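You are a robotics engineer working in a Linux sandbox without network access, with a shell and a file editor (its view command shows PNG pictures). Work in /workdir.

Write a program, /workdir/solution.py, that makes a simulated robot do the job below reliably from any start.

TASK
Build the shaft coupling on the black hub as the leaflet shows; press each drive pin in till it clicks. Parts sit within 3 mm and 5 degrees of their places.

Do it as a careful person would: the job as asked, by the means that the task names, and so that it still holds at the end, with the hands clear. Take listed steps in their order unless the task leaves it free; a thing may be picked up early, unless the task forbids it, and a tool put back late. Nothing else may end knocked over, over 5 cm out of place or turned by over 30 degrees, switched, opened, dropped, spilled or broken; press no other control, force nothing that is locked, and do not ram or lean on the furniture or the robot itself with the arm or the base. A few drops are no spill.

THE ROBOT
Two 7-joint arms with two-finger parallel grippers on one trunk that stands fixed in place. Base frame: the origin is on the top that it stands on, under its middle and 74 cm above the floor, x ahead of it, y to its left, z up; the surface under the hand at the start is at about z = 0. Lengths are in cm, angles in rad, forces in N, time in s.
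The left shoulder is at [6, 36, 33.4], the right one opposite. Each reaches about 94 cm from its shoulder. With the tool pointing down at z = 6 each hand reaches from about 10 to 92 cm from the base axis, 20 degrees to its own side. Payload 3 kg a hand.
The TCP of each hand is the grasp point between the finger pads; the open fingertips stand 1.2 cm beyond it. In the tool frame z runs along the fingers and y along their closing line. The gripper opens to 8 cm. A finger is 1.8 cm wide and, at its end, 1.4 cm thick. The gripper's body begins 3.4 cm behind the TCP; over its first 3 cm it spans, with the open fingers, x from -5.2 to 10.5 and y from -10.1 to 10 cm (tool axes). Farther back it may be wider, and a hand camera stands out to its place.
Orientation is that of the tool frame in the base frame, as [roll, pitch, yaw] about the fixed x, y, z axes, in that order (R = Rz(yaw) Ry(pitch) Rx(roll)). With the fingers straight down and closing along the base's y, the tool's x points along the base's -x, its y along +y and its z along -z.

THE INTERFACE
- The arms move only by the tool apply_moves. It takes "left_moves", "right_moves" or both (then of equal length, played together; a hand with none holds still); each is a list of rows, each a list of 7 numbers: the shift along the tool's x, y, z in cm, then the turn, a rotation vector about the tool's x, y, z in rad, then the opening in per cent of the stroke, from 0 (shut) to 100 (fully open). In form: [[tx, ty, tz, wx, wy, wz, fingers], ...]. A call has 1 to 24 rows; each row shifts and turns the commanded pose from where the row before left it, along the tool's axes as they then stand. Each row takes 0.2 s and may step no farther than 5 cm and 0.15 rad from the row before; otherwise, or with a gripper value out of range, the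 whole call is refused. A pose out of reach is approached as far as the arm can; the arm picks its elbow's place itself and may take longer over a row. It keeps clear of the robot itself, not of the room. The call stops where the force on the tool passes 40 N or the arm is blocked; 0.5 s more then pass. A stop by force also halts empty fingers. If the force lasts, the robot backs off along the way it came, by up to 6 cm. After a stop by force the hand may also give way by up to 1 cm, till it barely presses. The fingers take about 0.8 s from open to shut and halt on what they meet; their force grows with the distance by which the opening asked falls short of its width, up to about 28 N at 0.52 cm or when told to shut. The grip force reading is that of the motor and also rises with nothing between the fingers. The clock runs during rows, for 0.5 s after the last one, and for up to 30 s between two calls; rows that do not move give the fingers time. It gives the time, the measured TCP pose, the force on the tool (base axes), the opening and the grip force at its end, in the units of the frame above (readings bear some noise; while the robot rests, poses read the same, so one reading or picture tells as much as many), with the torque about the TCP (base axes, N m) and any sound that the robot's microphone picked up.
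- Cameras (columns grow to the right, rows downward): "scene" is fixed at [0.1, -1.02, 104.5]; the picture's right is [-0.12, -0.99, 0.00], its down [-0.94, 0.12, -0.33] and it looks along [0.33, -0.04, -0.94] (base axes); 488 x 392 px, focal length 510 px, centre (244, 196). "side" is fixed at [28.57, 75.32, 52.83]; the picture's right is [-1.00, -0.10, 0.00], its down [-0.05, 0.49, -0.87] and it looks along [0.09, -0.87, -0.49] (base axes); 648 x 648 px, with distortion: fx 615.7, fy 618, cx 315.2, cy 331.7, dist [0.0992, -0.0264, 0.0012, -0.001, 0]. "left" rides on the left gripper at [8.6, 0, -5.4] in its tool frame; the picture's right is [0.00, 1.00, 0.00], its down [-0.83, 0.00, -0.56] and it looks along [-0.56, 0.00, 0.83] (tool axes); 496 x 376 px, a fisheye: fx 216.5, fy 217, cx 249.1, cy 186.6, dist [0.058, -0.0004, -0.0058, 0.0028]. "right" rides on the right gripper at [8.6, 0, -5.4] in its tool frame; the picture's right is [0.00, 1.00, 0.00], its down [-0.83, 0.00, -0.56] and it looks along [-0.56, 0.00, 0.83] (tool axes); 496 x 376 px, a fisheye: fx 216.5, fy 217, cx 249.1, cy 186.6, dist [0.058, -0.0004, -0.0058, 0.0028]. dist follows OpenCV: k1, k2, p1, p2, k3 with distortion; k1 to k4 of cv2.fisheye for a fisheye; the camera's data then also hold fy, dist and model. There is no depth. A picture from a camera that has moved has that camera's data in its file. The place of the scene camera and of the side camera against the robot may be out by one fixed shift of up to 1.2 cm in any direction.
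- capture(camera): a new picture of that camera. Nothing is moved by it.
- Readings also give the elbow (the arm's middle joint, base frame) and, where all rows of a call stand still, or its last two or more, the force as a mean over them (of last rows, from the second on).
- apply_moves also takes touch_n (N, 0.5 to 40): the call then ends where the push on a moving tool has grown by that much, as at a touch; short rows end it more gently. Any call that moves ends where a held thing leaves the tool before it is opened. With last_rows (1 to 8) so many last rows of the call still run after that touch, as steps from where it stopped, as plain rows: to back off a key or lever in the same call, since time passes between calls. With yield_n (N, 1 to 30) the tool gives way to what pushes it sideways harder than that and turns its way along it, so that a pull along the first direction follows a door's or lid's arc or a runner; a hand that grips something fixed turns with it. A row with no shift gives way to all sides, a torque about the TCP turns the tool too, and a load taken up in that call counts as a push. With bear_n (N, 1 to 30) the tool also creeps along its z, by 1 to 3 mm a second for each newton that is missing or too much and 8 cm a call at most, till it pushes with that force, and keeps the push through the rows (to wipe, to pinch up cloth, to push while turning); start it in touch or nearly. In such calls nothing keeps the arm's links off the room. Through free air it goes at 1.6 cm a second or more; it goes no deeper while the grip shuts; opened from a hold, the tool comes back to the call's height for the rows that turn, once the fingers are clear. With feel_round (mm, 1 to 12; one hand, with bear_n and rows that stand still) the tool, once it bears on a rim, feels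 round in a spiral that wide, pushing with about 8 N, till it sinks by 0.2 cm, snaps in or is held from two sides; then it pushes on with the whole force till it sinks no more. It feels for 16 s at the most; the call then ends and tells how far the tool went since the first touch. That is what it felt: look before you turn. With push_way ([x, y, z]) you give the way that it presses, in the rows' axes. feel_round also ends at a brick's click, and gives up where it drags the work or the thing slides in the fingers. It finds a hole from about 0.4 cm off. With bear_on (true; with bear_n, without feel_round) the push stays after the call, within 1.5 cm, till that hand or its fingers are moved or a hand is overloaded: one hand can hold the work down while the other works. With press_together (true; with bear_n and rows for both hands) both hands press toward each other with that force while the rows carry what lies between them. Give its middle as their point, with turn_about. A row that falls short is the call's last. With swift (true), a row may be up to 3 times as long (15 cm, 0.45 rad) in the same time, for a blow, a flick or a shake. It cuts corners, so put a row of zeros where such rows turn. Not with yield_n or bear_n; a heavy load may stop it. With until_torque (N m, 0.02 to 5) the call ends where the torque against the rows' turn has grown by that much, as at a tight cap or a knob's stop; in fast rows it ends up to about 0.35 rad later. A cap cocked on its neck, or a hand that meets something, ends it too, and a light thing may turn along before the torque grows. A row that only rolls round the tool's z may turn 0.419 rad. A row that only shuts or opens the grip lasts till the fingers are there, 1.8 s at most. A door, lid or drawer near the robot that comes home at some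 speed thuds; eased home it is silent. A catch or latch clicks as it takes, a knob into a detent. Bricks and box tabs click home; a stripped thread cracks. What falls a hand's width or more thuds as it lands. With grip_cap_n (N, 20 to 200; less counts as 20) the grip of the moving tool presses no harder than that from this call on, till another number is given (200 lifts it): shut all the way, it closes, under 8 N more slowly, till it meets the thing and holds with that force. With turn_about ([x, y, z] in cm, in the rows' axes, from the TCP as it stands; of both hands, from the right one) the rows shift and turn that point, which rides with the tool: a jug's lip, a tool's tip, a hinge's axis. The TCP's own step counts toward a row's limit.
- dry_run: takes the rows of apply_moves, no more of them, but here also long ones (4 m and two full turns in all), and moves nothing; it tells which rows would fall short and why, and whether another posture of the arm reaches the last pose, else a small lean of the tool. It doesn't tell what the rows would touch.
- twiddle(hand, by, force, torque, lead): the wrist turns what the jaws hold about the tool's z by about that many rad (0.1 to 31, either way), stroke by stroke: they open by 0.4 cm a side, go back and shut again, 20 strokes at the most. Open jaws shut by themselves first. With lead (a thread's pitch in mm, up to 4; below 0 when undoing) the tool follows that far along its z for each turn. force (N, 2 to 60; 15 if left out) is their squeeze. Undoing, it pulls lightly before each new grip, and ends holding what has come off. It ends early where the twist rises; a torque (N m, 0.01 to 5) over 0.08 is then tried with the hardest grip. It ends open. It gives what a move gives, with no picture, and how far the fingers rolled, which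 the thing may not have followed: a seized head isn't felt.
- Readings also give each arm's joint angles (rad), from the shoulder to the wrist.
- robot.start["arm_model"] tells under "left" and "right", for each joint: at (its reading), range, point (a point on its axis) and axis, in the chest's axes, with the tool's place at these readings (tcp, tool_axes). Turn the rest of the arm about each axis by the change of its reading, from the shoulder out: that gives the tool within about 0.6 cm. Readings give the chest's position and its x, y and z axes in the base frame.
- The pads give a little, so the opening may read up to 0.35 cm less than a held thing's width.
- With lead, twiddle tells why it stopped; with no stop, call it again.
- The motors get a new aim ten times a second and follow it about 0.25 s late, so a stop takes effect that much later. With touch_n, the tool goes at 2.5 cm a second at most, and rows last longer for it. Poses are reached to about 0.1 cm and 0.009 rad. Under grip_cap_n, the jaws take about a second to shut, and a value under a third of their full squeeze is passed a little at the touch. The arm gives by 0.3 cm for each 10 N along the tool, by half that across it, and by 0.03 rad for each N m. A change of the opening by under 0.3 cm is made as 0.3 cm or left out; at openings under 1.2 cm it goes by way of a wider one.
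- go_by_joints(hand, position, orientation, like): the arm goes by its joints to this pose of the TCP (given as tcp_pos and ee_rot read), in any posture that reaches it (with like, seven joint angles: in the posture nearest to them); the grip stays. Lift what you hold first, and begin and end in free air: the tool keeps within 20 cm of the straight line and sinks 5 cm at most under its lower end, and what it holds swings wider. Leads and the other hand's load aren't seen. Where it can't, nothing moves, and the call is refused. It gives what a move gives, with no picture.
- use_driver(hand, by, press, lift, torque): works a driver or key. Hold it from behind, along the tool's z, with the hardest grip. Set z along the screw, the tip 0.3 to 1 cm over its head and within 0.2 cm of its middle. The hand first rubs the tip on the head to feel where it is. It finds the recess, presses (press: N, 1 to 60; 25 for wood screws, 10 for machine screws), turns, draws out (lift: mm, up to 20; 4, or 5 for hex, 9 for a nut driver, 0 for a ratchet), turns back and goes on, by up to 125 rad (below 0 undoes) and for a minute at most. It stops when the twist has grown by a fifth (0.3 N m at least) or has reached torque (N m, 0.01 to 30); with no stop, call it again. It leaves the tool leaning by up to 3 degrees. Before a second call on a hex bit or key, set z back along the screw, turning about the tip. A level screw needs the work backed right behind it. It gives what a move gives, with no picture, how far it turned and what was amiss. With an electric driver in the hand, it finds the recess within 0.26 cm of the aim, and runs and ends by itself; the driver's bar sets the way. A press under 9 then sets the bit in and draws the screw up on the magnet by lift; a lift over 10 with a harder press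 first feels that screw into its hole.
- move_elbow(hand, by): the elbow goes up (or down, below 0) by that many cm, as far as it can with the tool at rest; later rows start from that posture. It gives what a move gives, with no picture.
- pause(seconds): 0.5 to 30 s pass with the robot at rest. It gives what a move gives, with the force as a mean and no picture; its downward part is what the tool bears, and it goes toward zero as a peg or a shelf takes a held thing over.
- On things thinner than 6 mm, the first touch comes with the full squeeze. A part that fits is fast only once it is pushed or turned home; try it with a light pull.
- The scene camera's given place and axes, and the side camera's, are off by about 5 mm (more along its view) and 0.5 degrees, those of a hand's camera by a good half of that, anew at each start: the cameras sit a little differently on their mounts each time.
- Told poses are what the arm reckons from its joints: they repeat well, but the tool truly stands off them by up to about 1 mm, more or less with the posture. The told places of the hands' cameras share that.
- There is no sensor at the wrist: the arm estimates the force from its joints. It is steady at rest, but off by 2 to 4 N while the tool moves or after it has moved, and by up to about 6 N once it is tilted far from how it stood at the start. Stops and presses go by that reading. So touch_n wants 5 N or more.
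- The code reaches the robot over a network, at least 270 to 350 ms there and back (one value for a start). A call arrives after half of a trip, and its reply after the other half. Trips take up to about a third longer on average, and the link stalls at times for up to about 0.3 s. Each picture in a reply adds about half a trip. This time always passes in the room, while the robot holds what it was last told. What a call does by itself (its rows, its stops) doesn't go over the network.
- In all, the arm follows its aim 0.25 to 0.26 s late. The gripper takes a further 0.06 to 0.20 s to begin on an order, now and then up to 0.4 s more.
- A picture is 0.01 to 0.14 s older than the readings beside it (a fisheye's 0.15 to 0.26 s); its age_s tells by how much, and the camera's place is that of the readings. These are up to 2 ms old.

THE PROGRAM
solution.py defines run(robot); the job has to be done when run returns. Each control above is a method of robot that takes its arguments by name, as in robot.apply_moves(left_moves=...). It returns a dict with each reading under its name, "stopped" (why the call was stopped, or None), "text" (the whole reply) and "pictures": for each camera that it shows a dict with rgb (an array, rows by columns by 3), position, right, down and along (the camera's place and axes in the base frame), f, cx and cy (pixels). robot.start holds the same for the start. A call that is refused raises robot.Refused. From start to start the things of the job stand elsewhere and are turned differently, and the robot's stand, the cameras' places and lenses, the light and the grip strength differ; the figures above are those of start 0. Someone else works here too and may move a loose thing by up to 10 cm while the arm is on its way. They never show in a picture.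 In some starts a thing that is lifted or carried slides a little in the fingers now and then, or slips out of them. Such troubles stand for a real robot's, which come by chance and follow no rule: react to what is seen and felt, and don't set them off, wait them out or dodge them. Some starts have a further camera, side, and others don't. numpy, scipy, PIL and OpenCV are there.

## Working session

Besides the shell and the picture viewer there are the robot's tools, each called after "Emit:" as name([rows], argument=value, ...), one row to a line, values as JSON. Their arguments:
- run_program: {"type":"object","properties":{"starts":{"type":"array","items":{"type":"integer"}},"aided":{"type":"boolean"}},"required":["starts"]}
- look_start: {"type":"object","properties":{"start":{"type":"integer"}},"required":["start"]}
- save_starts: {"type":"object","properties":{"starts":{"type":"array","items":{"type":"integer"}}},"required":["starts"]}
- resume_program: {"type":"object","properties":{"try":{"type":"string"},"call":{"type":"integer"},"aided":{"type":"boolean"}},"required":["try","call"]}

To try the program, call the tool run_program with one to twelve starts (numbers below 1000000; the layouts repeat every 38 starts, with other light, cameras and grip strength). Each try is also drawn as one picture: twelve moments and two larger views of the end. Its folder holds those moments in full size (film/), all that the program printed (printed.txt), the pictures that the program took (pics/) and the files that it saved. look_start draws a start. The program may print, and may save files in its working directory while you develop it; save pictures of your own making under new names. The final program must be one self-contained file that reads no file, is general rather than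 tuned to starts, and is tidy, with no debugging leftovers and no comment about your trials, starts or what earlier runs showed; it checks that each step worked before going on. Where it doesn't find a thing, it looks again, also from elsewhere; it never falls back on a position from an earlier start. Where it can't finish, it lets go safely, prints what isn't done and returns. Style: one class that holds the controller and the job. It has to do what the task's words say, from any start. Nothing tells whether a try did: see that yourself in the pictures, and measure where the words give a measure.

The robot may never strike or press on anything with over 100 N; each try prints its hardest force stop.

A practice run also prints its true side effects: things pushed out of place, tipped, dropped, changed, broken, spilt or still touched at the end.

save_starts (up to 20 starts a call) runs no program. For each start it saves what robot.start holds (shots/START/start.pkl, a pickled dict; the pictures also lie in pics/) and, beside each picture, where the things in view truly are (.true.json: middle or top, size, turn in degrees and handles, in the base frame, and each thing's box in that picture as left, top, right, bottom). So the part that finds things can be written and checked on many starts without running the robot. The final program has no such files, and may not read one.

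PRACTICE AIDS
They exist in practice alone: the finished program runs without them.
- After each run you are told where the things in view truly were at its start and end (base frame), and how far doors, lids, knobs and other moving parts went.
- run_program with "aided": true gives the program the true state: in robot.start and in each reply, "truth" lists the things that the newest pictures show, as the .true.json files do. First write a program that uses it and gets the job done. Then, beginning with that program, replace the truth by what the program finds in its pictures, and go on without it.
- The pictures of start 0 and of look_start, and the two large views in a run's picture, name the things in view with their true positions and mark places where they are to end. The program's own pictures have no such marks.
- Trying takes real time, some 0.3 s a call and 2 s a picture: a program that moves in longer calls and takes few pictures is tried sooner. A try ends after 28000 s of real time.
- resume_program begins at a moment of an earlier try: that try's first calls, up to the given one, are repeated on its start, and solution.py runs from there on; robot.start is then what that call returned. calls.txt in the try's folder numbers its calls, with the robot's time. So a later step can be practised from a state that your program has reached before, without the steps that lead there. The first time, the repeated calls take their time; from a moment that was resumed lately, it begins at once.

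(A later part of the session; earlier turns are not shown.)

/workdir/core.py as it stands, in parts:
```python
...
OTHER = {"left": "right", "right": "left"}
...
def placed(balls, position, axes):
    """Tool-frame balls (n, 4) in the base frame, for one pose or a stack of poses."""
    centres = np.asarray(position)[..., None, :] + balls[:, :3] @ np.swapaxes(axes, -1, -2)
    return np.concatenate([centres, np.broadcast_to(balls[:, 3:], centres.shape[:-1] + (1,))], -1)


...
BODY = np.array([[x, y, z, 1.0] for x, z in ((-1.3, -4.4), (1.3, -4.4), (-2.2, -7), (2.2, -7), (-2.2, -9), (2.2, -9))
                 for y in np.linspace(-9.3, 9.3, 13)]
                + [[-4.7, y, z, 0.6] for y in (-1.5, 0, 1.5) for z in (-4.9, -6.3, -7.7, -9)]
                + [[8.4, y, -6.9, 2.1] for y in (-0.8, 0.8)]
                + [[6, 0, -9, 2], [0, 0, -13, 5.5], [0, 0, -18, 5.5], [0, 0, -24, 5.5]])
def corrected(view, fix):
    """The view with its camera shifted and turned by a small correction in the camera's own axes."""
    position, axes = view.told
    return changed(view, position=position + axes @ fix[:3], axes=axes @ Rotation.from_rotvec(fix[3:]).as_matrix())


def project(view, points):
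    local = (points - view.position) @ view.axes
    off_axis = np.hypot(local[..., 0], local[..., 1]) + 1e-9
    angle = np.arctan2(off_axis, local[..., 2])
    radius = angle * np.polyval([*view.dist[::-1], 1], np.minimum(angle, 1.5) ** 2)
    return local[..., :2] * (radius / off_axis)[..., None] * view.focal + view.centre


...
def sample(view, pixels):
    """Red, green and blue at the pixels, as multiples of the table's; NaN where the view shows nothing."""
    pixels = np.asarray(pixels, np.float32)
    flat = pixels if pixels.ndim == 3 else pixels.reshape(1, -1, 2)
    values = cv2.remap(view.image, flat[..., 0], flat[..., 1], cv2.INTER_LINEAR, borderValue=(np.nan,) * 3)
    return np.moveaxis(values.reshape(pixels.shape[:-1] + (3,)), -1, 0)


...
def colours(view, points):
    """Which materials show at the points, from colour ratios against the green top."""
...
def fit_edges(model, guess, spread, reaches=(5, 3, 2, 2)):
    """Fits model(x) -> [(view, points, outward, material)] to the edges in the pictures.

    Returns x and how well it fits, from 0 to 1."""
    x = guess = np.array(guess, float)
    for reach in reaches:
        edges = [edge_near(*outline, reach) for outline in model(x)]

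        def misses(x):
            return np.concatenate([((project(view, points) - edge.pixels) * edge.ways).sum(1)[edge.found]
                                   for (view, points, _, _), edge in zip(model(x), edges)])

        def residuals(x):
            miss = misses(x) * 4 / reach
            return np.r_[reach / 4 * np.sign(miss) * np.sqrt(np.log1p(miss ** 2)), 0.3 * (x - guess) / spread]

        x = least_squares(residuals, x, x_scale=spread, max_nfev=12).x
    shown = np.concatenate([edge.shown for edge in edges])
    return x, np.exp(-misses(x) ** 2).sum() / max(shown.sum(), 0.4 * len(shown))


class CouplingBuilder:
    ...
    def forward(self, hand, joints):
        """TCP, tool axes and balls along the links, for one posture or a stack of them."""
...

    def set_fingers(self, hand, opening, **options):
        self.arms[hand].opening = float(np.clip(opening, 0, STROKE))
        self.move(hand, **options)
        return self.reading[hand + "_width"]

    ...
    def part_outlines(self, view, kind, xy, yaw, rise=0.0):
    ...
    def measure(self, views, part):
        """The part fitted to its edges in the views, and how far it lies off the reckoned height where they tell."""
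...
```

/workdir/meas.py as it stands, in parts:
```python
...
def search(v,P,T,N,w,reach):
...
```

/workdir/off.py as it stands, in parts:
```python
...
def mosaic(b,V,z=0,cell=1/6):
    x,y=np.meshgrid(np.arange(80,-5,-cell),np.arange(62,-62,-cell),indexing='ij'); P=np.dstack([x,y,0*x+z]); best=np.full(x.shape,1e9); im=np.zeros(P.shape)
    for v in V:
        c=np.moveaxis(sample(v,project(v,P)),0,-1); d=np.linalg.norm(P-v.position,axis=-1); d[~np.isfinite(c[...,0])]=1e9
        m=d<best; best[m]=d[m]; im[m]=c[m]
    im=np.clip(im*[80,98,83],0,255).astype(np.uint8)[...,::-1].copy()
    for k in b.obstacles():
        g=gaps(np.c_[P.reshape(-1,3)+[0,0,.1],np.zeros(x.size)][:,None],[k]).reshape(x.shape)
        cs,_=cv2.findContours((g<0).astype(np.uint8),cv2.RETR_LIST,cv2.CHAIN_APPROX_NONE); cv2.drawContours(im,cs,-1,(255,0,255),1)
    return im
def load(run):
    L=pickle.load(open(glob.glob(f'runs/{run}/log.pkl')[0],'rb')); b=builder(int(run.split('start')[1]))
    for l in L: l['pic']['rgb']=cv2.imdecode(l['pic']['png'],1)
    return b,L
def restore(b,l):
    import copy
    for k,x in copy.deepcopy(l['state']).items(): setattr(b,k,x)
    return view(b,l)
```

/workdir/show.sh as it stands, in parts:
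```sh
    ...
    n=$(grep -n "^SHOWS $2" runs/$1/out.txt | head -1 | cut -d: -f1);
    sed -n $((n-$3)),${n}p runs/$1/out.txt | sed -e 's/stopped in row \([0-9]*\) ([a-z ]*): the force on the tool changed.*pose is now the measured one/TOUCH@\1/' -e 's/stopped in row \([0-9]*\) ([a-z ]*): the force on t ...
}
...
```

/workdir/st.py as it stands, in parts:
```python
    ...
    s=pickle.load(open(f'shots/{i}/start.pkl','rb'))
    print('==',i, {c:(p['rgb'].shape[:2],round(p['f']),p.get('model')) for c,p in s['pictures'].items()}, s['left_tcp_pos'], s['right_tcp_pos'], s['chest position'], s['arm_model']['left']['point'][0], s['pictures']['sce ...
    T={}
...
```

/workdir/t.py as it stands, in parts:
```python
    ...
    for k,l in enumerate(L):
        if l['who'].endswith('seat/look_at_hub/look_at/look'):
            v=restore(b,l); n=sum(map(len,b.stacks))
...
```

View /workdir/v/a.png

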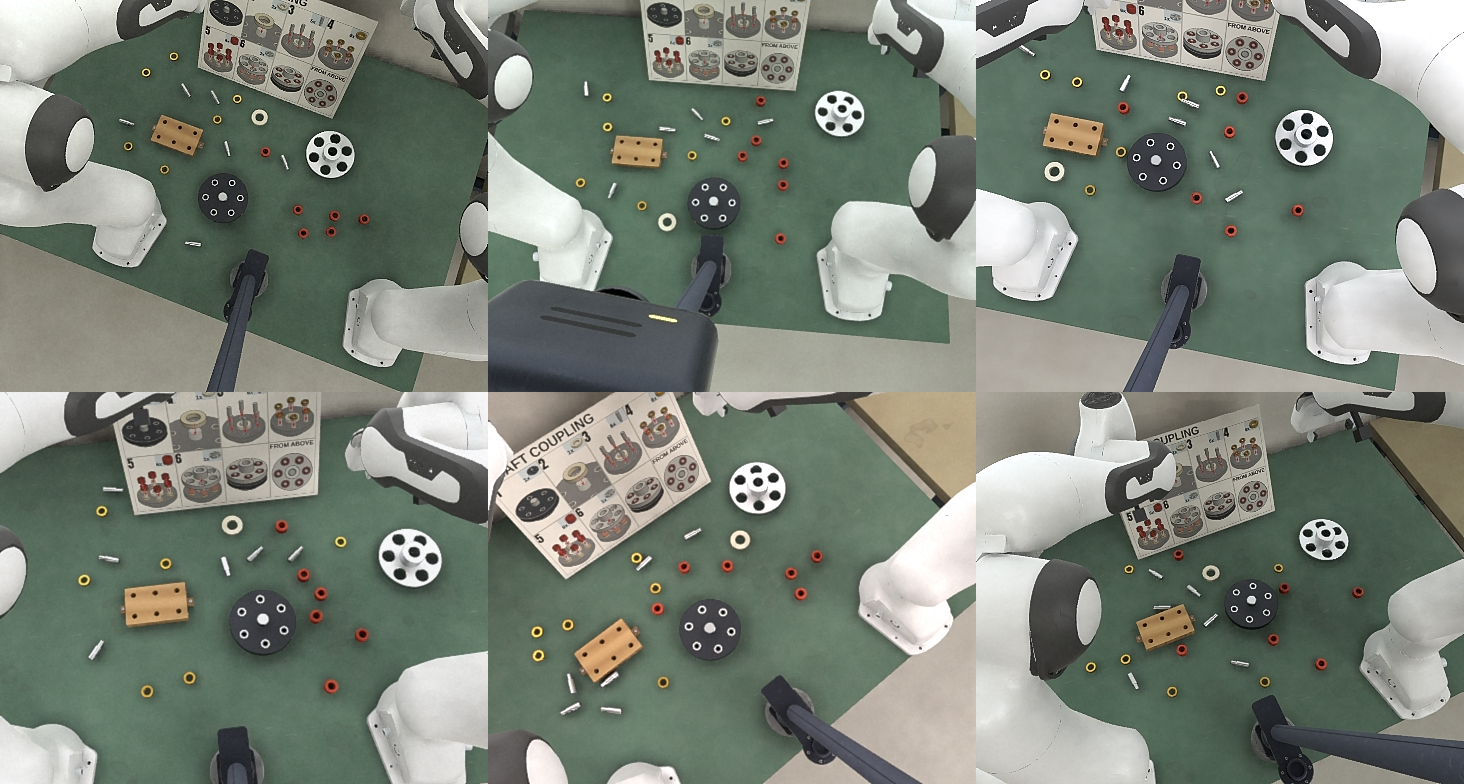

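```bash
cd /workdir; cat tools.py | head -30; cat > t2.py <<'E'
from off import *
import json
ims=[]
for n in range(38):
    s=pickle.load(open(f'shots/{n}/start.pkl','rb')); p=s['pictures']['scene']
    x,y=np.meshgrid(np.arange(95,40,-.25),np.arange(80,-80,-.25),indexing='ij'); P=np.dstack([x,y,0*x])-p['position']
    A=np.array([p['right'],p['down'],p['along']]); l=P@A.T
    u=(l[...,0]/l[...,2]*p['f']+p['cx']).astype(np.float32); v=(l[...,1]/l[...,2]*p['f']+p['cy']).astype(np.float32)
    im=cv2.remap(p['rgb'],u,v,cv2.INTER_LINEAR).astype(float)
    g=(im[...,1]>1.12*im[...,0])&(im[...,1]>1.03*im[...,2])&(im[...,1]>25)
    g=cv2.morphologyEx(g.astype(np.uint8),cv2.MORPH_OPEN,np.ones((5,5)))>0
    rows=np.flatnonzero(g.sum(1)>12); cols=np.flatnonzero(g.sum(0)>12)
    T=json.load(open(f'shots/{n}/pics/000_scene.true.json')); T=T if isinstance(T,list) else T['things']
    print(n,'far',x[rows[0],0],'y',y[0,cols[0]],y[0,cols[-1]],'maxx',max(t['centre'][0] for t in T),'tcp',s['left_tcp_pos'][0],s['right_tcp_pos'][0],'dist' in p)
    im=im.astype(np.uint8)[...,::-1].copy(); cv2.putText(im,str(n),(5,20),0,.7,(0,0,255),2)
    for xx in (70,80): im[int((95-xx)*4)]=(255,0,255)
    ims.append(cv2.resize(im,None,fx=.5,fy=.5,interpolation=cv2.INTER_AREA))
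ims+=[0*ims[0]]*2
cv2.imwrite('v/a.png',np.vstack([np.hstack(ims[k:k+5]) for k in range(0,40,5)]))
E
python3 t2.py
```

```text
import cv2, numpy as np, pickle
def montage(ims,cols,out,scale=1.0,size=None):
    ims=[cv2.resize(i,size,interpolation=cv2.INTER_CUBIC) if size else cv2.resize(i,None,fx=scale,fy=scale,interpolation=cv2.INTER_CUBIC) for i in ims]
    while len(ims)%cols: ims.append(np.zeros_like(ims[0]))
    cv2.imwrite(out,np.vstack([np.hstack(ims[i:i+cols]) for i in range(0,len(ims),cols)]))
def bgr(p): return np.ascontiguousarray(p['rgb'][...,::-1])
0 far 77.75 y 48.0 -61.25 maxx 58.8 tcp 65.6 46.27 False
1 far 73.25 y 69.0 -50.5 maxx 52.1 tcp 52.05 65.09 False
2 far 77.25 y 35.5 -71.0 maxx 55.2 tcp 55.96 49.91 False
3 far 78.5 y 65.25 -60.0 maxx 53.1 tcp 61.78 60.76 False
4 far 77.25 y 58.75 -59.0 maxx 57.9 tcp 54.91 51.07 False
5 far 69.75 y 61.5 -49.75 maxx 47.7 tcp 47.28 56.7 False
6 far 79.25 y 65.0 -55.5 maxx 70.1 tcp 55.2 58.14 False
7 far 77.75 y 55.75 -41.75 maxx 65.4 tcp 57.07 50.27 False
8 far 68.0 y 72.5 -46.5 maxx 53.3 tcp 58.55 55.0 False
9 far 77.75 y 64.75 -60.0 maxx 56.7 tcp 50.94 59.16 False
10 far 78.75 y 61.75 -59.25 maxx 57.1 tcp 59.09 52.42 False
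11 far 74.0 y 63.25 -60.5 maxx 47.8 tcp 62.2 49.21 False
12 far 72.5 y 68.75 -46.75 maxx 53.2 tcp 51.43 52.6 False
13 far 73.25 y 56.0 -41.75 maxx 45.7 tcp 48.09 65.0 False
14 far 61.25 y 60.75 -37.5 maxx 57.9 tcp 56.01 50.95 False
15 far 77.5 y 63.25 -59.25 maxx 48.9 tcp 63.07 64.82 False
16 far 79.0 y 45.75 -64.0 maxx 60.4 tcp 61.52 47.46 False
17 far 77.25 y 58.0 -59.75 maxx 62.8 tcp 54.91 50.78 False
18 far 78.0 y 50.0 -60.25 maxx 49.1 tcp 61.08 52.4 FalseTraceback (most recent call last):
  File "/workdir/t2.py", line 14, in <module>
    print(n,'far',x[rows[0],0],'y',y[0,cols[0]],y[0,cols[-1]],'maxx',max(t['centre'][0] for t in T),'tcp',s['left_tcp_pos'][0],s['right_tcp_pos'][0],'dist' in p)
                    ~~~~^^^
IndexError: index 0 is out of bounds for axis 0 with size 0
```

View /workdir/v/a.png

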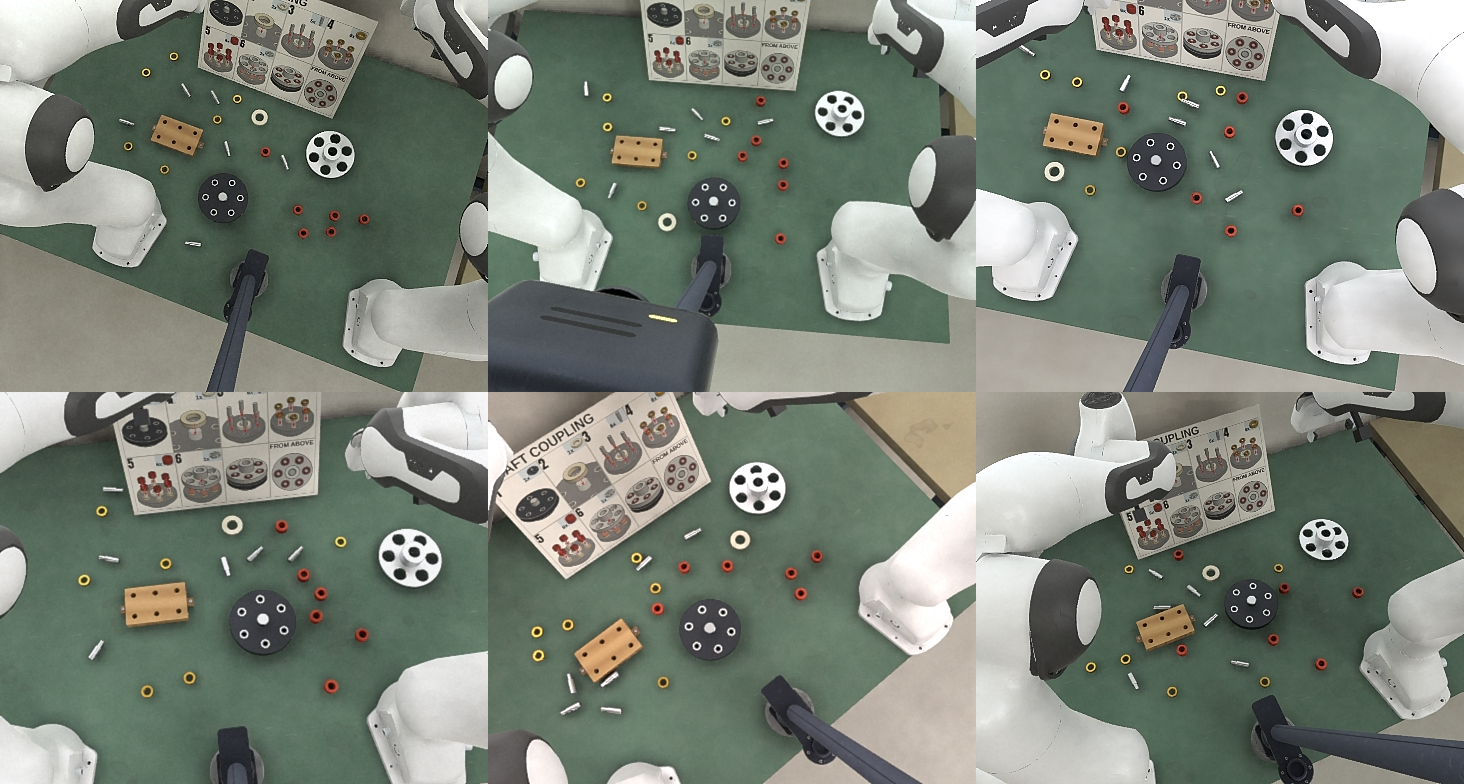

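```bash
cd /workdir; cat > t2.py <<'E'
from off import *
ims=[]
for run in [f'018_start{n}' for n in (1,2,5,8,10,11,13,14,18,19,26,27)]:
    b,L=load(run); ls=[l for l in L if l['who'].startswith('survey/sweep')]
    V=[restore(b,l) for l in ls]; restore(b,L[-1])
    cell=.4
    x,y=np.meshgrid(np.arange(95,-15,-cell),np.arange(80,-80,-cell),indexing='ij'); P=np.dstack([x,y,0*x]); best=np.full(x.shape,1e9); im=np.zeros(P.shape)
    tab=np.zeros(x.shape,bool)
    for v in V:
        c=np.moveaxis(sample(v,project(v,P)),0,-1); d=np.linalg.norm(P-v.position,axis=-1); d[~np.isfinite(c[...,0])]=1e9
        m=d<best; best[m]=d[m]; im[m]=c[m]; tab|=cv2.morphologyEx(colours(v,P).table.astype(np.uint8),cv2.MORPH_OPEN,np.ones((5,5)))>0
    im=np.clip(im*[80,98,83],0,255).astype(np.uint8)[...,::-1].copy()
    rows=np.flatnonzero(tab.sum(1)>25); cols=np.flatnonzero(tab.sum(0)>25)
    print(run,len(V),'x',x[rows[[0,-1]],0],'y',y[0,cols[[0,-1]]],'leaflet front',b.leaflet[0]-19.5)
    for xx in (70,80): im[int((95-xx)/cell)]=(255,0,255)
    cv2.putText(im,run[9:],(5,20),0,.7,(0,0,255),2); ims.append(im)
cv2.imwrite('v/a.png',np.vstack([np.hstack(ims[k:k+4]) for k in range(0,12,4)]))
E
python3 t2.py
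```

```text
018_start1 6 x [ 72.6 -12.6] y [ 74.8 -50.4] leaflet front 50.5
018_start2 8 x [77.8 -7.8] y [ 54. -70.] leaflet front 57.25
018_start5 6 x [ 72.6 -12.6] y [ 74.  -50.4] leaflet front 52.5
018_start8 8 x [79.  -9.4] y [ 75.2 -51.6] leaflet front 57.0
018_start10 8 x [77.8 -8.2] y [ 64.  -60.4] leaflet front 58.0
018_start11 6 x [ 72.6 -12.6] y [ 64.  -60.4] leaflet front 52.25
018_start13 6 x [ 73.4 -13. ] y [ 69.2 -56.4] leaflet front 52.25
018_start14 8 x [77.4 -7.4] y [ 59.2 -64.4] leaflet front 57.5
018_start18 8 x [78.2 -8.2] y [ 65.2 -59.6] leaflet front 54.25
018_start19 6 x [ 72.6 -13. ] y [ 59.2 -65.2] leaflet front 50.5
018_start26 8 x [78.2 -9. ] y [ 54.4 -71.2] leaflet front 57.75
018_start27 6 x [ 72.2 -13. ] y [ 69.6 -54.8] leaflet front 52.25
```

View /workdir/v/a.png

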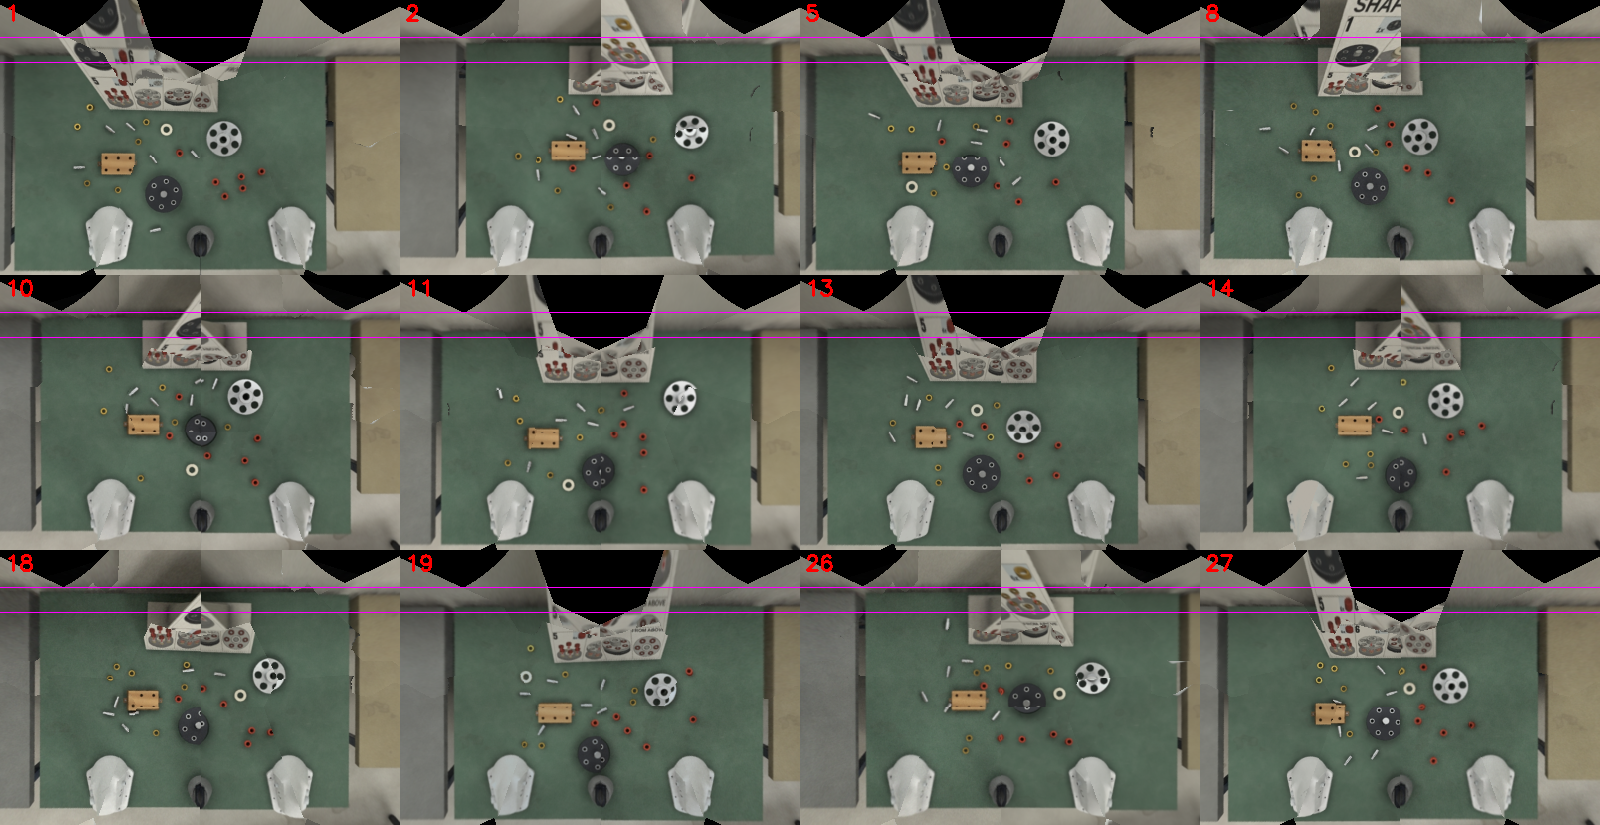

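```bash
cd /workdir; cat > t2.py <<'E'
from off import *
for run in [f'018_start{n}' for n in (1,2,5,8,10,11,13,14,18,19,26,27)]:
    b,L=load(run); ls=[l for l in L if l['who'].startswith('survey/calibrate')]
    out=[]
    for hand in OTHER:
        lh=[l for l in ls if l['hand']==hand]; V=[restore(b,l) for l in lh][-4:]
        x, fit = fit_edges(lambda x: [o for v in V for o in b.part_outlines(corrected(v, x[4:]), "hub", x[:2], *x[2:4])],[*b.hub.xy, b.hub.yaw, 0, *np.zeros(6)],[0.5, 0.5, 0.1, 0.03, 0.3, 0.3, 0.3, 0.005, 0.005, 0.005], (8, 5, 3, 2, 2))
        out.append((len(lh),round(fit,2),x[3].round(2),x[4:7].round(2).tolist(),(x[7:]*1000).round().tolist(),[round(b.measure([corrected(v,x[4:])],b.hub).fit,2) for v in V]))
    restore(b,L[-1]); print(run[9:],np.round(b.rack[0][:5],1)); [print('    ',*o) for o in out]
b.arms['right'].opening=8; q=np.array([0,.3,0,1.7,.2,1.6,.4]); p,ax,lk=b.forward('right',q); B=placed(BODY,np.array([59.16,-31.39,30.87]),ax); print(p,(B[:,0]+B[:,3]).max(),(lk[:,0]+8).max()+59.16-p[0])
E
python3 t2.py | sed 's/np.float64//g'
```

```text
1 [30.  33.2  3.1  4.   6.5]
     4 0.84 0.02 [-0.26, 0.03, -0.16] [-1.0, -0.0, 9.0] [(0.96), (0.83), (0.77), (0.84)]
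     4 0.89 0.04 [0.33, 0.12, -0.19] [-2.0, 2.0, 6.0] [(0.95), (0.89), (0.84), (0.89)]
2 [35.  13.   3.1  4.2  6.6]
     4 0.88 -0.02 [-0.07, -0.03, 0.35] [0.0, 5.0, -5.0] [(0.97), (0.87), (0.8), (0.88)]
     4 0.91 -0.05 [-0.19, 0.03, -0.41] [-0.0, -0.0, 13.0] [(0.88), (0.92), (0.91), (0.94)]
5 [30.  33.1  3.1  4.2  6.5]
     4 0.86 -0.04 [-0.17, -0.13, 0.23] [-2.0, 4.0, 2.0] [(0.96), (0.85), (0.78), (0.86)]
     4 0.88 -0.02 [-0.32, -0.31, -0.05] [-8.0, 2.0, -5.0] [(0.96), (0.88), (0.81), (0.89)]
8 [34.6 33.4  3.1  4.2  6.6]
     4 0.81 -0.07 [-0.31, 0.02, 0.27] [-6.0, 3.0, -10.0] [(0.94), (0.79), (0.73), (0.79)]
     12 0.88 -0.01 [-0.21, 0.07, 1.11] [-5.0, 3.0, 10.0] [(0.95), (0.87), (0.8), (0.89)]
10 [35.4 22.8  3.1  4.1  6.6]
     4 0.88 -0.05 [-0.12, -0.2, 0.09] [6.0, 4.0, -0.0] [(0.96), (0.88), (0.81), (0.87)]
     12 0.87 0.05 [0.27, 0.41, 0.15] [-4.0, -2.0, 1.0] [(0.96), (0.87), (0.8), (0.87)]
11 [30.  23.   3.1  4.2  6.6]
     4 0.91 -0.05 [0.14, 0.05, -0.17] [-0.0, 0.0, -7.0] [(0.92), (0.93), (0.87), (0.93)]
     4 0.91 -0.01 [0.06, 0.0, -0.16] [-3.0, 8.0, -5.0] [(0.84), (0.94), (0.91), (0.95)]
13 [29.8 28.  -0.   4.1  6.5]
     4 0.83 -0.02 [-0.01, -0.34, 0.68] [6.0, 2.0, 2.0] [(0.96), (0.83), (0.73), (0.8)]
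     4 0.9 -0.04 [0.19, 0.08, -0.43] [-1.0, 2.0, -0.0] [(0.95), (0.91), (0.86), (0.91)]
14 [35.  18.   3.1  4.1  6.6]
     4 0.87 -0.02 [0.12, 0.03, 0.01] [-0.0, -1.0, -4.0] [(0.98), (0.87), (0.78), (0.85)]
     4 0.89 -0.03 [-0.11, -0.18, -0.29] [-4.0, 3.0, -4.0] [(0.81), (0.93), (0.92), (0.94)]
18 [34.9 23.   3.1  4.1  6.5]
     4 0.81 -0.07 [0.13, -0.17, 0.29] [0.0, -4.0, -2.0] [(0.96), (0.79), (0.71), (0.79)]
     4 0.88 0.01 [-0.37, -0.06, 0.23] [-2.0, -3.0, -7.0] [(0.97), (0.85), (0.81), (0.88)]
19 [30.1 18.   3.1  4.2  6.6]
     4 0.91 -0.03 [-0.01, -0.03, -0.38] [-4.0, 2.0, 5.0] [(0.9), (0.94), (0.89), (0.93)]
     4 0.87 0.03 [0.04, 0.09, 0.19] [-4.0, 4.0, -11.0] [(0.96), (0.85), (0.79), (0.87)]
26 [35.  12.8  3.1  4.2  6.7]
     4 0.88 -0.08 [0.13, -0.33, 0.26] [-3.0, 1.0, 9.0] [(0.84), (0.92), (0.89), (0.93)]
     12 0.9 -0.03 [0.41, -0.04, 0.58] [-5.0, 1.0, 1.0] [(0.96), (0.91), (0.85), (0.91)]
27 [30.  28.2  0.   4.1  6.5]
     4 0.81 0.03 [0.02, 0.16, 0.12] [-5.0, 3.0, -2.0] [(0.95), (0.79), (0.72), (0.78)]
     4 0.88 -0.03 [0.13, -0.19, -0.26] [0.0, 7.0, -12.0] [(0.8), (0.91), (0.9), (0.94)]
[ 60.475 -31.838  30.585] 75.08148999479229 68.25492954919093
```

```bash
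cd /workdir; grep "m hub" runs/018_start10/out.txt | cut -c1-100; cat > t2.py <<'E'
from off import *
for run in [f'018_start{n}' for n in (8,10,26)]:
    b,L=load(run); ls=[l for l in L if l['who'].startswith('survey/calibrate') and l['hand']=='right']
    V=[restore(b,l) for l in ls][-4:]
    for hub in (b.hub,b.measure([V[-1]],b.hub)):
      for reaches in ((8,5,3,2,2),(16,12,8,5,3,2,2)):
        x, fit = fit_edges(lambda x: [o for v in V for o in b.part_outlines(corrected(v, x[4:]), "hub", x[:2], *x[2:4])],[*hub.xy, hub.yaw, 0, *np.zeros(6)],[0.5, 0.5, 0.1, 0.03, 0.3, 0.3, 0.3, 0.005, 0.005, 0.005], reaches)
        print(run,hub.xy,round(fit,2),x)
E
python3 t2.py
```

```text
     m hub 1 [33.18 -0.06] -0.486 rise 0.09 fit 0.96 ('err', [0.28, -0.26])
     m hub 1 [33.06  0.34] -0.487 rise 0.16 fit 0.87 ('err', [0.16, 0.14])
     m hub 1 [33.06  0.34] -0.487 rise 0.16 fit 0.87 ('err', [0.16, 0.14])
     m hub 1 [33.12  0.06] -0.487 rise 0.15 fit 0.81 ('err', [0.22, -0.14])
     m hub 1 [33.12  0.06] -0.487 rise 0.15 fit 0.81 ('err', [0.22, -0.14])
     m hub 1 [32.85 -0.04] -0.487 rise 0.17 fit 0.87 ('err', [-0.05, -0.24])
     m hub 1 [32.85 -0.04] -0.487 rise 0.17 fit 0.86 ('err', [-0.05, -0.24])
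     m hub 1 [32.86 -0.36] -0.489 rise 0.18 fit 0.97 ('err', [-0.04, -0.56])
     m hub 1 [32.86 -0.36] -0.489 rise 0.18 fit 0.97 ('err', [-0.04, -0.56])
     m hub 1 [33.52 -0.09] -0.49 rise -0.07 fit 0.86 ('err', [0.62, -0.29])
     m hub 1 [33.52 -0.09] -0.489 rise -0.07 fit 0.86 ('err', [0.62, -0.29])
     m hub 1 [32.91 -0.34] -0.488 rise -0.07 fit 0.8 ('err', [0.01, -0.54])
     m hub 1 [32.91 -0.34] -0.488 rise -0.07 fit 0.8 ('err', [0.01, -0.54])
     m hub 1 [32.51  0.25] -0.488 rise -0.05 fit 0.86 ('err', [-0.39, 0.05])
     m hub 1 [32.51  0.25] -0.488 rise -0.05 fit 0.87 ('err', [-0.39, 0.05])
     m hub 1 [32.87 -0.35] -0.491 rise 0.18 fit 0.97 ('err', [-0.03, -0.55])
     m hub 1 [32.86 -0.35] -0.491 rise 0.18 fit 0.97 ('err', [-0.04, -0.55])
     m hub 1 [33.54 -0.1 ] -0.489 rise -0.06 fit 0.86 ('err', [0.64, -0.3])
     m hub 1 [33.54 -0.1 ] -0.489 rise -0.06 fit 0.86 ('err', [0.64, -0.3])
     m hub 1 [32.92 -0.35] -0.488 rise -0.08 fit 0.8 ('err', [0.02, -0.55])
     m hub 1 [32.92 -0.35] -0.488 rise -0.08 fit 0.8 ('err', [0.02, -0.55])
     m hub 1 [32.51  0.24] -0.488 rise -0.06 fit 0.86 ('err', [-0.39, 0.04])
     m hub 1 [32.51  0.24] -0.488 rise -0.06 fit 0.86 ('err', [-0.39, 0.04])
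     m hub 1 [32.85 -0.36] -0.491 rise 0.17 fit 0.96 ('err', [-0.05, -0.56])
     m hub 1 [32.85 -0.36] -0.491 rise 0.17 fit 0.96 ('err', [-0.05, -0.56])
     m hub 1 [33.53 -0.08] -0.49 rise -0.08 fit 0.87 ('err', [0.63, -0.28])
     m hub 1 [33.53 -0.08] -0.49 rise -0.08 fit 0.87 ('err', [0.63, -0.28])
     m hub 1 [32.88 -0.35] -0.488 rise -0.09 fit 0.8 ('err', [-0.02, -0.55])
     m hub 1 [32.88 -0.36] -0.488 rise -0.09 fit 0.8 ('err', [-0.02, -0.56])
     m hub 1 [32.51  0.24] -0.488 rise -0.04 fit 0.87 ('err', [-0.39, 0.04])
     m hub 1 [32.51  0.24] -0.488 rise -0.04 fit 0.86 ('err', [-0.39, 0.04])
018_start8 [19.855 11.544] 0.88 [20.45  11.99   0.393 -0.007 -0.211  0.067  1.105 -0.005  0.003  0.01 ]
018_start8 [19.855 11.544] 0.88 [20.45  11.991  0.393 -0.005 -0.211  0.071  1.104 -0.004  0.003  0.01 ]
018_start8 [19.854 11.692] 0.88 [20.449 11.991  0.393 -0.004 -0.205  0.072  1.105 -0.004  0.003  0.01 ]
018_start8 [19.854 11.692] 0.88 [20.45  11.99   0.393 -0.008 -0.211  0.067  1.106 -0.005  0.003  0.01 ]
018_start10 [32.879 -0.355] 0.87 [33.048  0.163 -0.49   0.052  0.269  0.41   0.148 -0.004 -0.002  0.001]
018_start10 [32.879 -0.355] 0.87 [33.047  0.163 -0.49   0.049  0.272  0.404  0.149 -0.004 -0.002  0.001]
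018_start10 [32.513  0.241] 0.44 [32.385  0.113 -0.4    0.059 -0.394  0.077 -0.031  0.003  0.051 -0.078]
018_start10 [32.513  0.241] 0.87 [33.047  0.163 -0.49   0.052  0.271  0.409  0.147 -0.004 -0.002  0.001]
018_start26 [ 35.501 -10.978] 0.9 [ 35.442 -10.416   0.024  -0.033   0.408  -0.037   0.579  -0.005   0.001   0.001]
018_start26 [ 35.501 -10.978] 0.9 [ 35.443 -10.415   0.024  -0.036   0.413  -0.042   0.581  -0.005   0.001   0.   ]
018_start26 [ 34.876 -10.548] 0.45 [ 34.744 -10.558   0.118  -0.067  -0.363  -0.137   0.49    0.015   0.056  -0.08 ]
018_start26 [ 34.876 -10.548] 0.9 [ 35.442 -10.415   0.024  -0.035   0.41   -0.041   0.581  -0.005   0.001   0.   ]
```

```bash
cd /workdir; grep -hE "^(SHOWS|TROUBLE|PRESS|SHORT)" runs/018_start1/out.txt | grep -E "buffer|TROUBLE" | cut -c1-130; n=$(grep -n "TROUBLE the buffer does not go home" runs/018_start1/out.txt | head -1 | cut -d: -f1);  sed -n $((n-26)),$((n+14))p runs/018_start1/out.txt | sed -e 's/stopped in row \([0-9]*\) ([a-z ]*): the force on the tool changed[^<]*/TOUCH@\1 /' -e 's#persist/##; s#fit/##; s#/move##; s#look_at_hub/look_at#hub#; s#travel/follow#go#; s#set_fingers#f#; s#, #,#g; s/hardest press.*: 62 N//' | grep -v PIC | cut -c1-180
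```

```text
SHORT buffer False [ 0.07 -0.01  2.17]
PRESS buffer False 1.72
SHOWS buffer 0 False 1.72 [([-0.46, -0.08, 7.1], 37)]
TROUBLE the buffer does not go home
SHORT buffer False [0.03 0.02 2.19]
PRESS buffer False 0.06
SHOWS buffer 0 False 0.06 [([0.15, -0.18, 5.6], 0)]
SHORT buffer False [0.06 0.08 2.07]
PRESS buffer False 0.06
SHOWS buffer 1 False 0.06 [([0.13, -0.05, 5.6], 0)]
SHORT buffer False [-0.02  0.03  1.98]
PRESS buffer False 0.06
SHOWS buffer 2 False 0.06 [([0.14, 0.04, 5.6], 0)]
TROUBLE the right hand has not got hold of the buffer
SHORT buffer False [0.01 0.   2.04]
PRESS buffer False 1.38
SHOWS buffer 3 False 1.38 [([0.2, 0.06, 6.9], 8)]
TROUBLE the right hand has not got hold of the buffer
SHORT buffer False [-0.01 -0.06  2.07]
TROUBLE the buffer does not find its way in
SHORT buffer False [-0.03  0.    2.11]
PRESS buffer False 2.03
SHOWS buffer 3 False 2.03 [([0.03, -0.03, 5.6], 0), ([0.03, -0.03, 7.6], 0)]
TROUBLE the buffer does not go home
SHORT buffer False [0.02 0.03 2.09]
PRESS buffer False 1.96
SHOWS buffer 3 False 1.96 [([0.03, 0.07, 5.6], 0), ([0.03, 0.07, 7.6], 0)]
TROUBLE the buffer does not go home
SHORT buffer False [-0.03 -0.02  2.01]
PRESS buffer False 2.0
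SHOWS buffer 3 False 2.0 [([0.15, 0.03, 5.6], 0), ([0.15, 0.03, 7.6], 0)]
TROUBLE the buffer does not go home
523 1135.2 pick/grip/lower r [34.17,8.11,2.55] F [-0.5,1.1,-0.6] w 4.12 0.1  
524 1136.5 pick/grip/lower r [34.13,8.12,2.04] F [0.0,0.3,0.6] w 4.12 0.2  
525 1137.9 pick/grip/close_on/f r [34.22,8.11,2.04] F [0.0,0.8,0.2] w 2.74 0.2  
526 1140.0 pick/grip/close_on/f r [34.22,8.11,2.03] F [0.0,0.8,0.2] w 2.29 11.4  
527 1141.7 pick/withdraw r [34.16,8.03,10.49] F [0.2,0.0,-1.8] w 2.25 10.5  <buffer [0.14 0.03 0.99] 0>
528 1147.4 seat/hub/go r [25.93,9.03,13.02] F [0.5,0.9,-2.0] w 2.25 9.7 [ 1.2  0.2 -0.   2.4  0.   0.5  1.2]  <buffer [ 0.13 -0.04  1.02] 0>
     m hub 1 [20.52  9.45] -0.1 rise -0.07 fit 0.57 ('err',[-0.18,0.15])
530 1149.3 seat/go r [25.12,8.92,10.32] F [0.6,0.4,0.9] w 2.25 10.3 [ 1.1  0.3  0.1  2.4 -0.   0.5  1.3]  <buffer [ 0.12 -0.03  1.02] 0>
531 1150.5 seat/thread/lower r [25.14,8.98,9.39] F [-0.7,-0.3,0.0] w 2.25 10.7  <buffer [0.14 0.   0.99] 0>
532 1153.4 seat/thread/lower r [25.17,8.98,8.8] F [-0.4,-1.0,-0.2] w 2.25 9.8  TOUCH@10 <buffer [0.17 0.   1.  ] 1>
SHORT buffer False [ 0.07 -0.01  2.17]
533 1158.2 seat/thread r [24.82,8.93,8.13] F [-0.7,1.1,-1.2] w 2.5 23.4 the right tool went since the first touch: [-0.32,-0.09,-0.64]  stopped in row 5 (right hand): it sank and b
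534 1159.8 seat/release/f r [24.84,8.92,8.13] F [-0.5,1.0,-1.4] w 3.22 0.0  
535 1160.8 seat/press/withdraw r [24.84,8.87,10.49] F [-0.5,-0.8,0.0] w 3.22 0.1  
536 1162.1 seat/press/f r [24.83,8.88,10.47] F [-0.6,-0.9,0.1] w 1.93 0.0  
537 1163.7 seat/press/lower r [25.06,8.92,9.52] F [-0.7,0.4,0.2] w 1.94 0.3  TOUCH@4 
PRESS buffer False 1.72
538 1164.8 seat/press/withdraw r [24.98,8.86,10.99] F [-1.5,0.5,-1.5] w 1.93 0.2  
SHOWS buffer 0 False 1.72 [([-0.46,-0.08,7.1],37)]
539 1166.2 seat/f r [24.99,8.87,10.97] F [-1.5,0.5,-1.4] w 3.83 0.1  
540 1168.0 seat/lower r [25.1,8.95,8.8] F [-0.5,0.4,-1.4] w 3.83 0.0  
541 1169.5 seat/lower r [25.1,8.92,8.25] F [0.0,0.9,-0.2] w 3.83 0.1  
542 1170.9 seat/close_on/f r [25.1,8.92,8.26] F [0.0,0.9,-0.2] w 2.74 0.0  
543 1172.8 seat/close_on/f r [25.1,8.92,8.26] F [-0.1,0.9,0.1] w 2.52 25.4  
544 1173.8 seat/withdraw r [25.11,8.9,10.36] F [-1.9,-1.2,-1.8] w 2.54 25.4  <buffer [ 0.31 -0.02  1.06] 37>
TROUBLE the buffer does not go home
545 1174.8 clear_hands/withdraw r [25.12,8.92,10.49] F [-1.8,-1.3,-1.7] w 2.54 25.3  <buffer [ 0.42 -0.05  1.09] 37>
546 1177.9 clear_hands/put_down/look_at/go r [40.34,8.06,12.12] F [2.2,0.4,-1.3] w 2.54 25.2 [ 0.9  0.4 -0.   2.2 -0.   0.6 -0.1]  <buffer [ 0.38 -0.06  1.12] 37>
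548 1180.0 clear_hands/put_down/go r [37.99,3.92,8.02] F [-0.2,0.4,-0.5] w 2.54 24.6 [ 0.9  0.4 -0.   2.4 -0.   0.4 -0.1]  <buffer [0.37 0.01 1.12] 37>
549 1182.9 clear_hands/put_down/lower r [38.03,4.01,3.07] F [-1.6,-1.1,-1.3] w 2.54 25.2  <buffer [ 0.42 -0.09  1.07] 37>
550 1184.7 clear_hands/put_down/lower r [38.01,3.99,2.57] F [1.4,1.0,1.4] w 2.54 25.1  TOUCH@5 <buffer [ 0.44 -0.01  1.07] 37>
551 1186.4 clear_hands/put_down/release/f r [38.01,4.0,2.57] F [1.4,1.0,1.5] w 3.64 0.0  
552 1188.0 clear_hands/put_down/withdraw r [37.95,3.96,10.49] F [-1.2,2.6,-1.2] w 3.64 0.0  
553 1190.0 pick/look_at/go r [24.74,-1.61,10.57] F [-1.7,0.3,-1.4] w 3.64 0.1 [ 1.   0.   0.1  2.8 -0.   0.3  0. ]  
555 1192.2 pick/go r [22.08,-5.9,7.46] F [0.0,0.5,-0.1] w 3.64 0.1 [ 1.1  0.1 -0.   2.9  0.   0.2  0. ]  
     m buffer 1 [22.07 -5.87] -0.0 rise 0.0 fit 0.95 ('err',[-0.13,0.13])
     m buffer 2 [22.11 -5.84] 0.0 rise -0.05 fit 0.89 ('err',[-0.09,0.16])
```

```bash
cd /workdir; cat > st.py <<'E'
import re,sys,glob
kind=sys.argv[2]
for f in sorted(glob.glob(f'runs/{sys.argv[1]}*/out.txt')):
    L=open(f).read().split('\n'); out=[]
    for i,l in enumerate(L):
        if l.startswith('SHORT '+kind):
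            z=float(l.split('[')[1].strip(']').split()[2]); ih=re.search(r'<.*\[(.*)\] (\d+)>',L[i-1]); n=L[i+1]
            m=re.search(r'first touch: \[(.*?)\]',n); t=re.search(r'<.*\[(.*)\] (\d+)>',n); why=re.search(r'hand\): (.{12})',n); hand=re.search(r' ([lr]) \[',L[i-1])[1]
            sh=next((x for x in L[i:i+16] if x.startswith(('SHOWS','TROUBLE'))),'')
            pr=sh.split()[4] if sh.startswith('SHOWS') else sh[:40]
            out.append(f"  {hand} z{z} in[{' '.join(ih[1].split()[:2]) if ih else ''}] "+(f"feel[{m[1]}] t{t[2] if t else ''} {why[1] if why else ''}" if m else '')+f" -> {pr}")
    if out: print(f.split('/')[1]); print('\n'.join(out))
E
python3 st.py 018 buffer; grep -h "it sank\|tool went" runs/018*/out.txt | sed 's/.*hand): //; s/<.*//; s/; the commanded.*//' | sort | uniq -c | cut -c1-250
```

```text
018_start1
  r z2.17 in[0.17 0.] feel[-0.32, -0.09, -0.64] t27 it sank and  -> 1.72
  r z2.19 in[-0.07 0.01] feel[0.1, -0.14, -1.53] t7 it sank and  -> 0.06
  r z2.07 in[0.28 0.03] feel[-0.05, 0.03, -2.03] t0 it sank and  -> 0.06
  r z1.98 in[0.16 0.08] feel[-0.08, 0.0, -2.0] t0 it sank and  -> 0.06
  r z2.04 in[0.25 0.06] feel[0.04, -0.11, -0.74] t11 it sank and  -> 1.38
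  r z2.07 in[0.2 0.01] feel[-0.06, 0.07, -0.19] t0  -> TROUBLE the buffer does not find its way
  r z2.11 in[0.28 0.03] feel[-0.12, -0.2, -0.6] t1  -> 2.03
  r z2.09 in[0.23 0.] feel[-0.17, -0.07, -0.33] t1  -> 1.96
  r z2.01 in[0.27 0.05] feel[0.15, -0.45, -0.28] t0  -> 2.0
018_start11
  l z1.98 in[-0.05 -0.02] feel[0.02, 0.05, -2.13] t0 it sank and  -> 0.02
  l z1.98 in[0.03 0.06] feel[-0.08, 0.19, -2.14] t0 it sank and  -> 0.01
  l z2.12 in[0.03 0.05] feel[0.0, 0.02, -2.08] t0 it sank and  -> 0.01
  l z2.15 in[0.04 0.03] feel[-0.13, 0.26, -2.72] t0 it sank and  -> 0.03
  l z1.9 in[0.1 -0.01] feel[-0.07, 0.13, -1.07] t7 it sank and  -> 0.02
  l z2.0 in[-0.02 0.] feel[-0.1, 0.05, -2.2] t0 it sank and  -> 0.02
018_start18
  l z1.97 in[0.05 0.02] feel[0.01, 0.05, -0.98] t11 it sank and  -> 0.03
  l z2.07 in[0.13 0.02] feel[0.03, 0.04, -2.29] t0 it sank and  -> 0.03
  r z1.92 in[0.03 0.07] feel[0.1, -0.02, -2.64] t1 it sank and  -> 0.04
  l z0.01 in[0.03 -0.01]  -> 0.01
  l z1.95 in[-0.05 -0.] feel[-0.04, -0.02, -2.61] t0 it sank and  -> 0.02
  l z1.98 in[-0. 0.04] feel[-0.1, 0.04, -2.05] t0 it sank and  -> 0.02
018_start19
  l z1.96 in[0.05 0.06] feel[-0.05, -0.04, -2.43] t0 it sank and  -> 0.06
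  l z2.0 in[-0.05 0.] feel[0.03, -0.03, -1.73] t3 it sank and  -> 0.04
  l z2.05 in[-0.02 -0.05] feel[-0.17, 0.14, -2.57] t0 it sank and  -> 0.07
  l z1.91 in[0.02 0.01] feel[-0.13, 0.03, -2.09] t0 it sank and  -> 0.05
      1 207 517.9 persist/fit/seat/thread/move l [21.67, 4.57, 6.39] F [7.4, -8.3, 4.8] w 1.33 28.7 the left tool went since the first touch: [-0.42, -0.01, -0.63] hardest press of base, trunk or arm so far: 33 N 
      1 414 941.3 persist/fit/seat/thread/move r [13.38, 2.12, 7.64] F [-2.7, -0.1, 7.2] w 2.3 22.2 the right tool went since the first touch: [-0.08, 0.1, -0.42] hardest press of base, trunk or arm so far: 49 N 
      1 453 1033.5 persist/fit/seat/thread/move r [15.87, -1.9, 7.6] F [6.3, -12.9, 15.1] w 2.28 21.9 the right tool went since the first touch: [-0.22, -0.23, -0.29] hardest press of base, trunk or arm so far: 49 N 
      1 740 1557.1 persist/fit/seat/thread/move r [15.81, 9.97, 8.51] F [-7.1, -1.8, 7.7] w 2.47 22.0 the right tool went since the first touch: [-0.06, 0.07, -0.19] hardest press of base, trunk or arm so far: 62 N 
      1 766 1618.4 persist/fit/seat/thread/move r [15.75, 9.8, 8.16] F [-2.2, -0.8, 6.8] w 2.21 9.1 the right tool went since the first touch: [-0.12, -0.2, -0.6] hardest press of base, trunk or arm so far: 62 N 
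      1 803 1695.8 persist/fit/seat/thread/move r [15.69, 9.96, 8.38] F [-1.6, -2.1, 8.2] w 2.48 22.1 the right tool went since the first touch: [-0.17, -0.07, -0.33] hardest press of base, trunk or arm so far: 62 N 
      1 840 1774.2 persist/fit/seat/thread/move r [15.95, 9.6, 8.37] F [-0.7, 8.6, 6.5] w 2.48 23.1 the right tool went since the first touch: [0.15, -0.45, -0.28] hardest press of base, trunk or arm so far: 62 N 
     69 it sank and bears again, or is held from two sides
```

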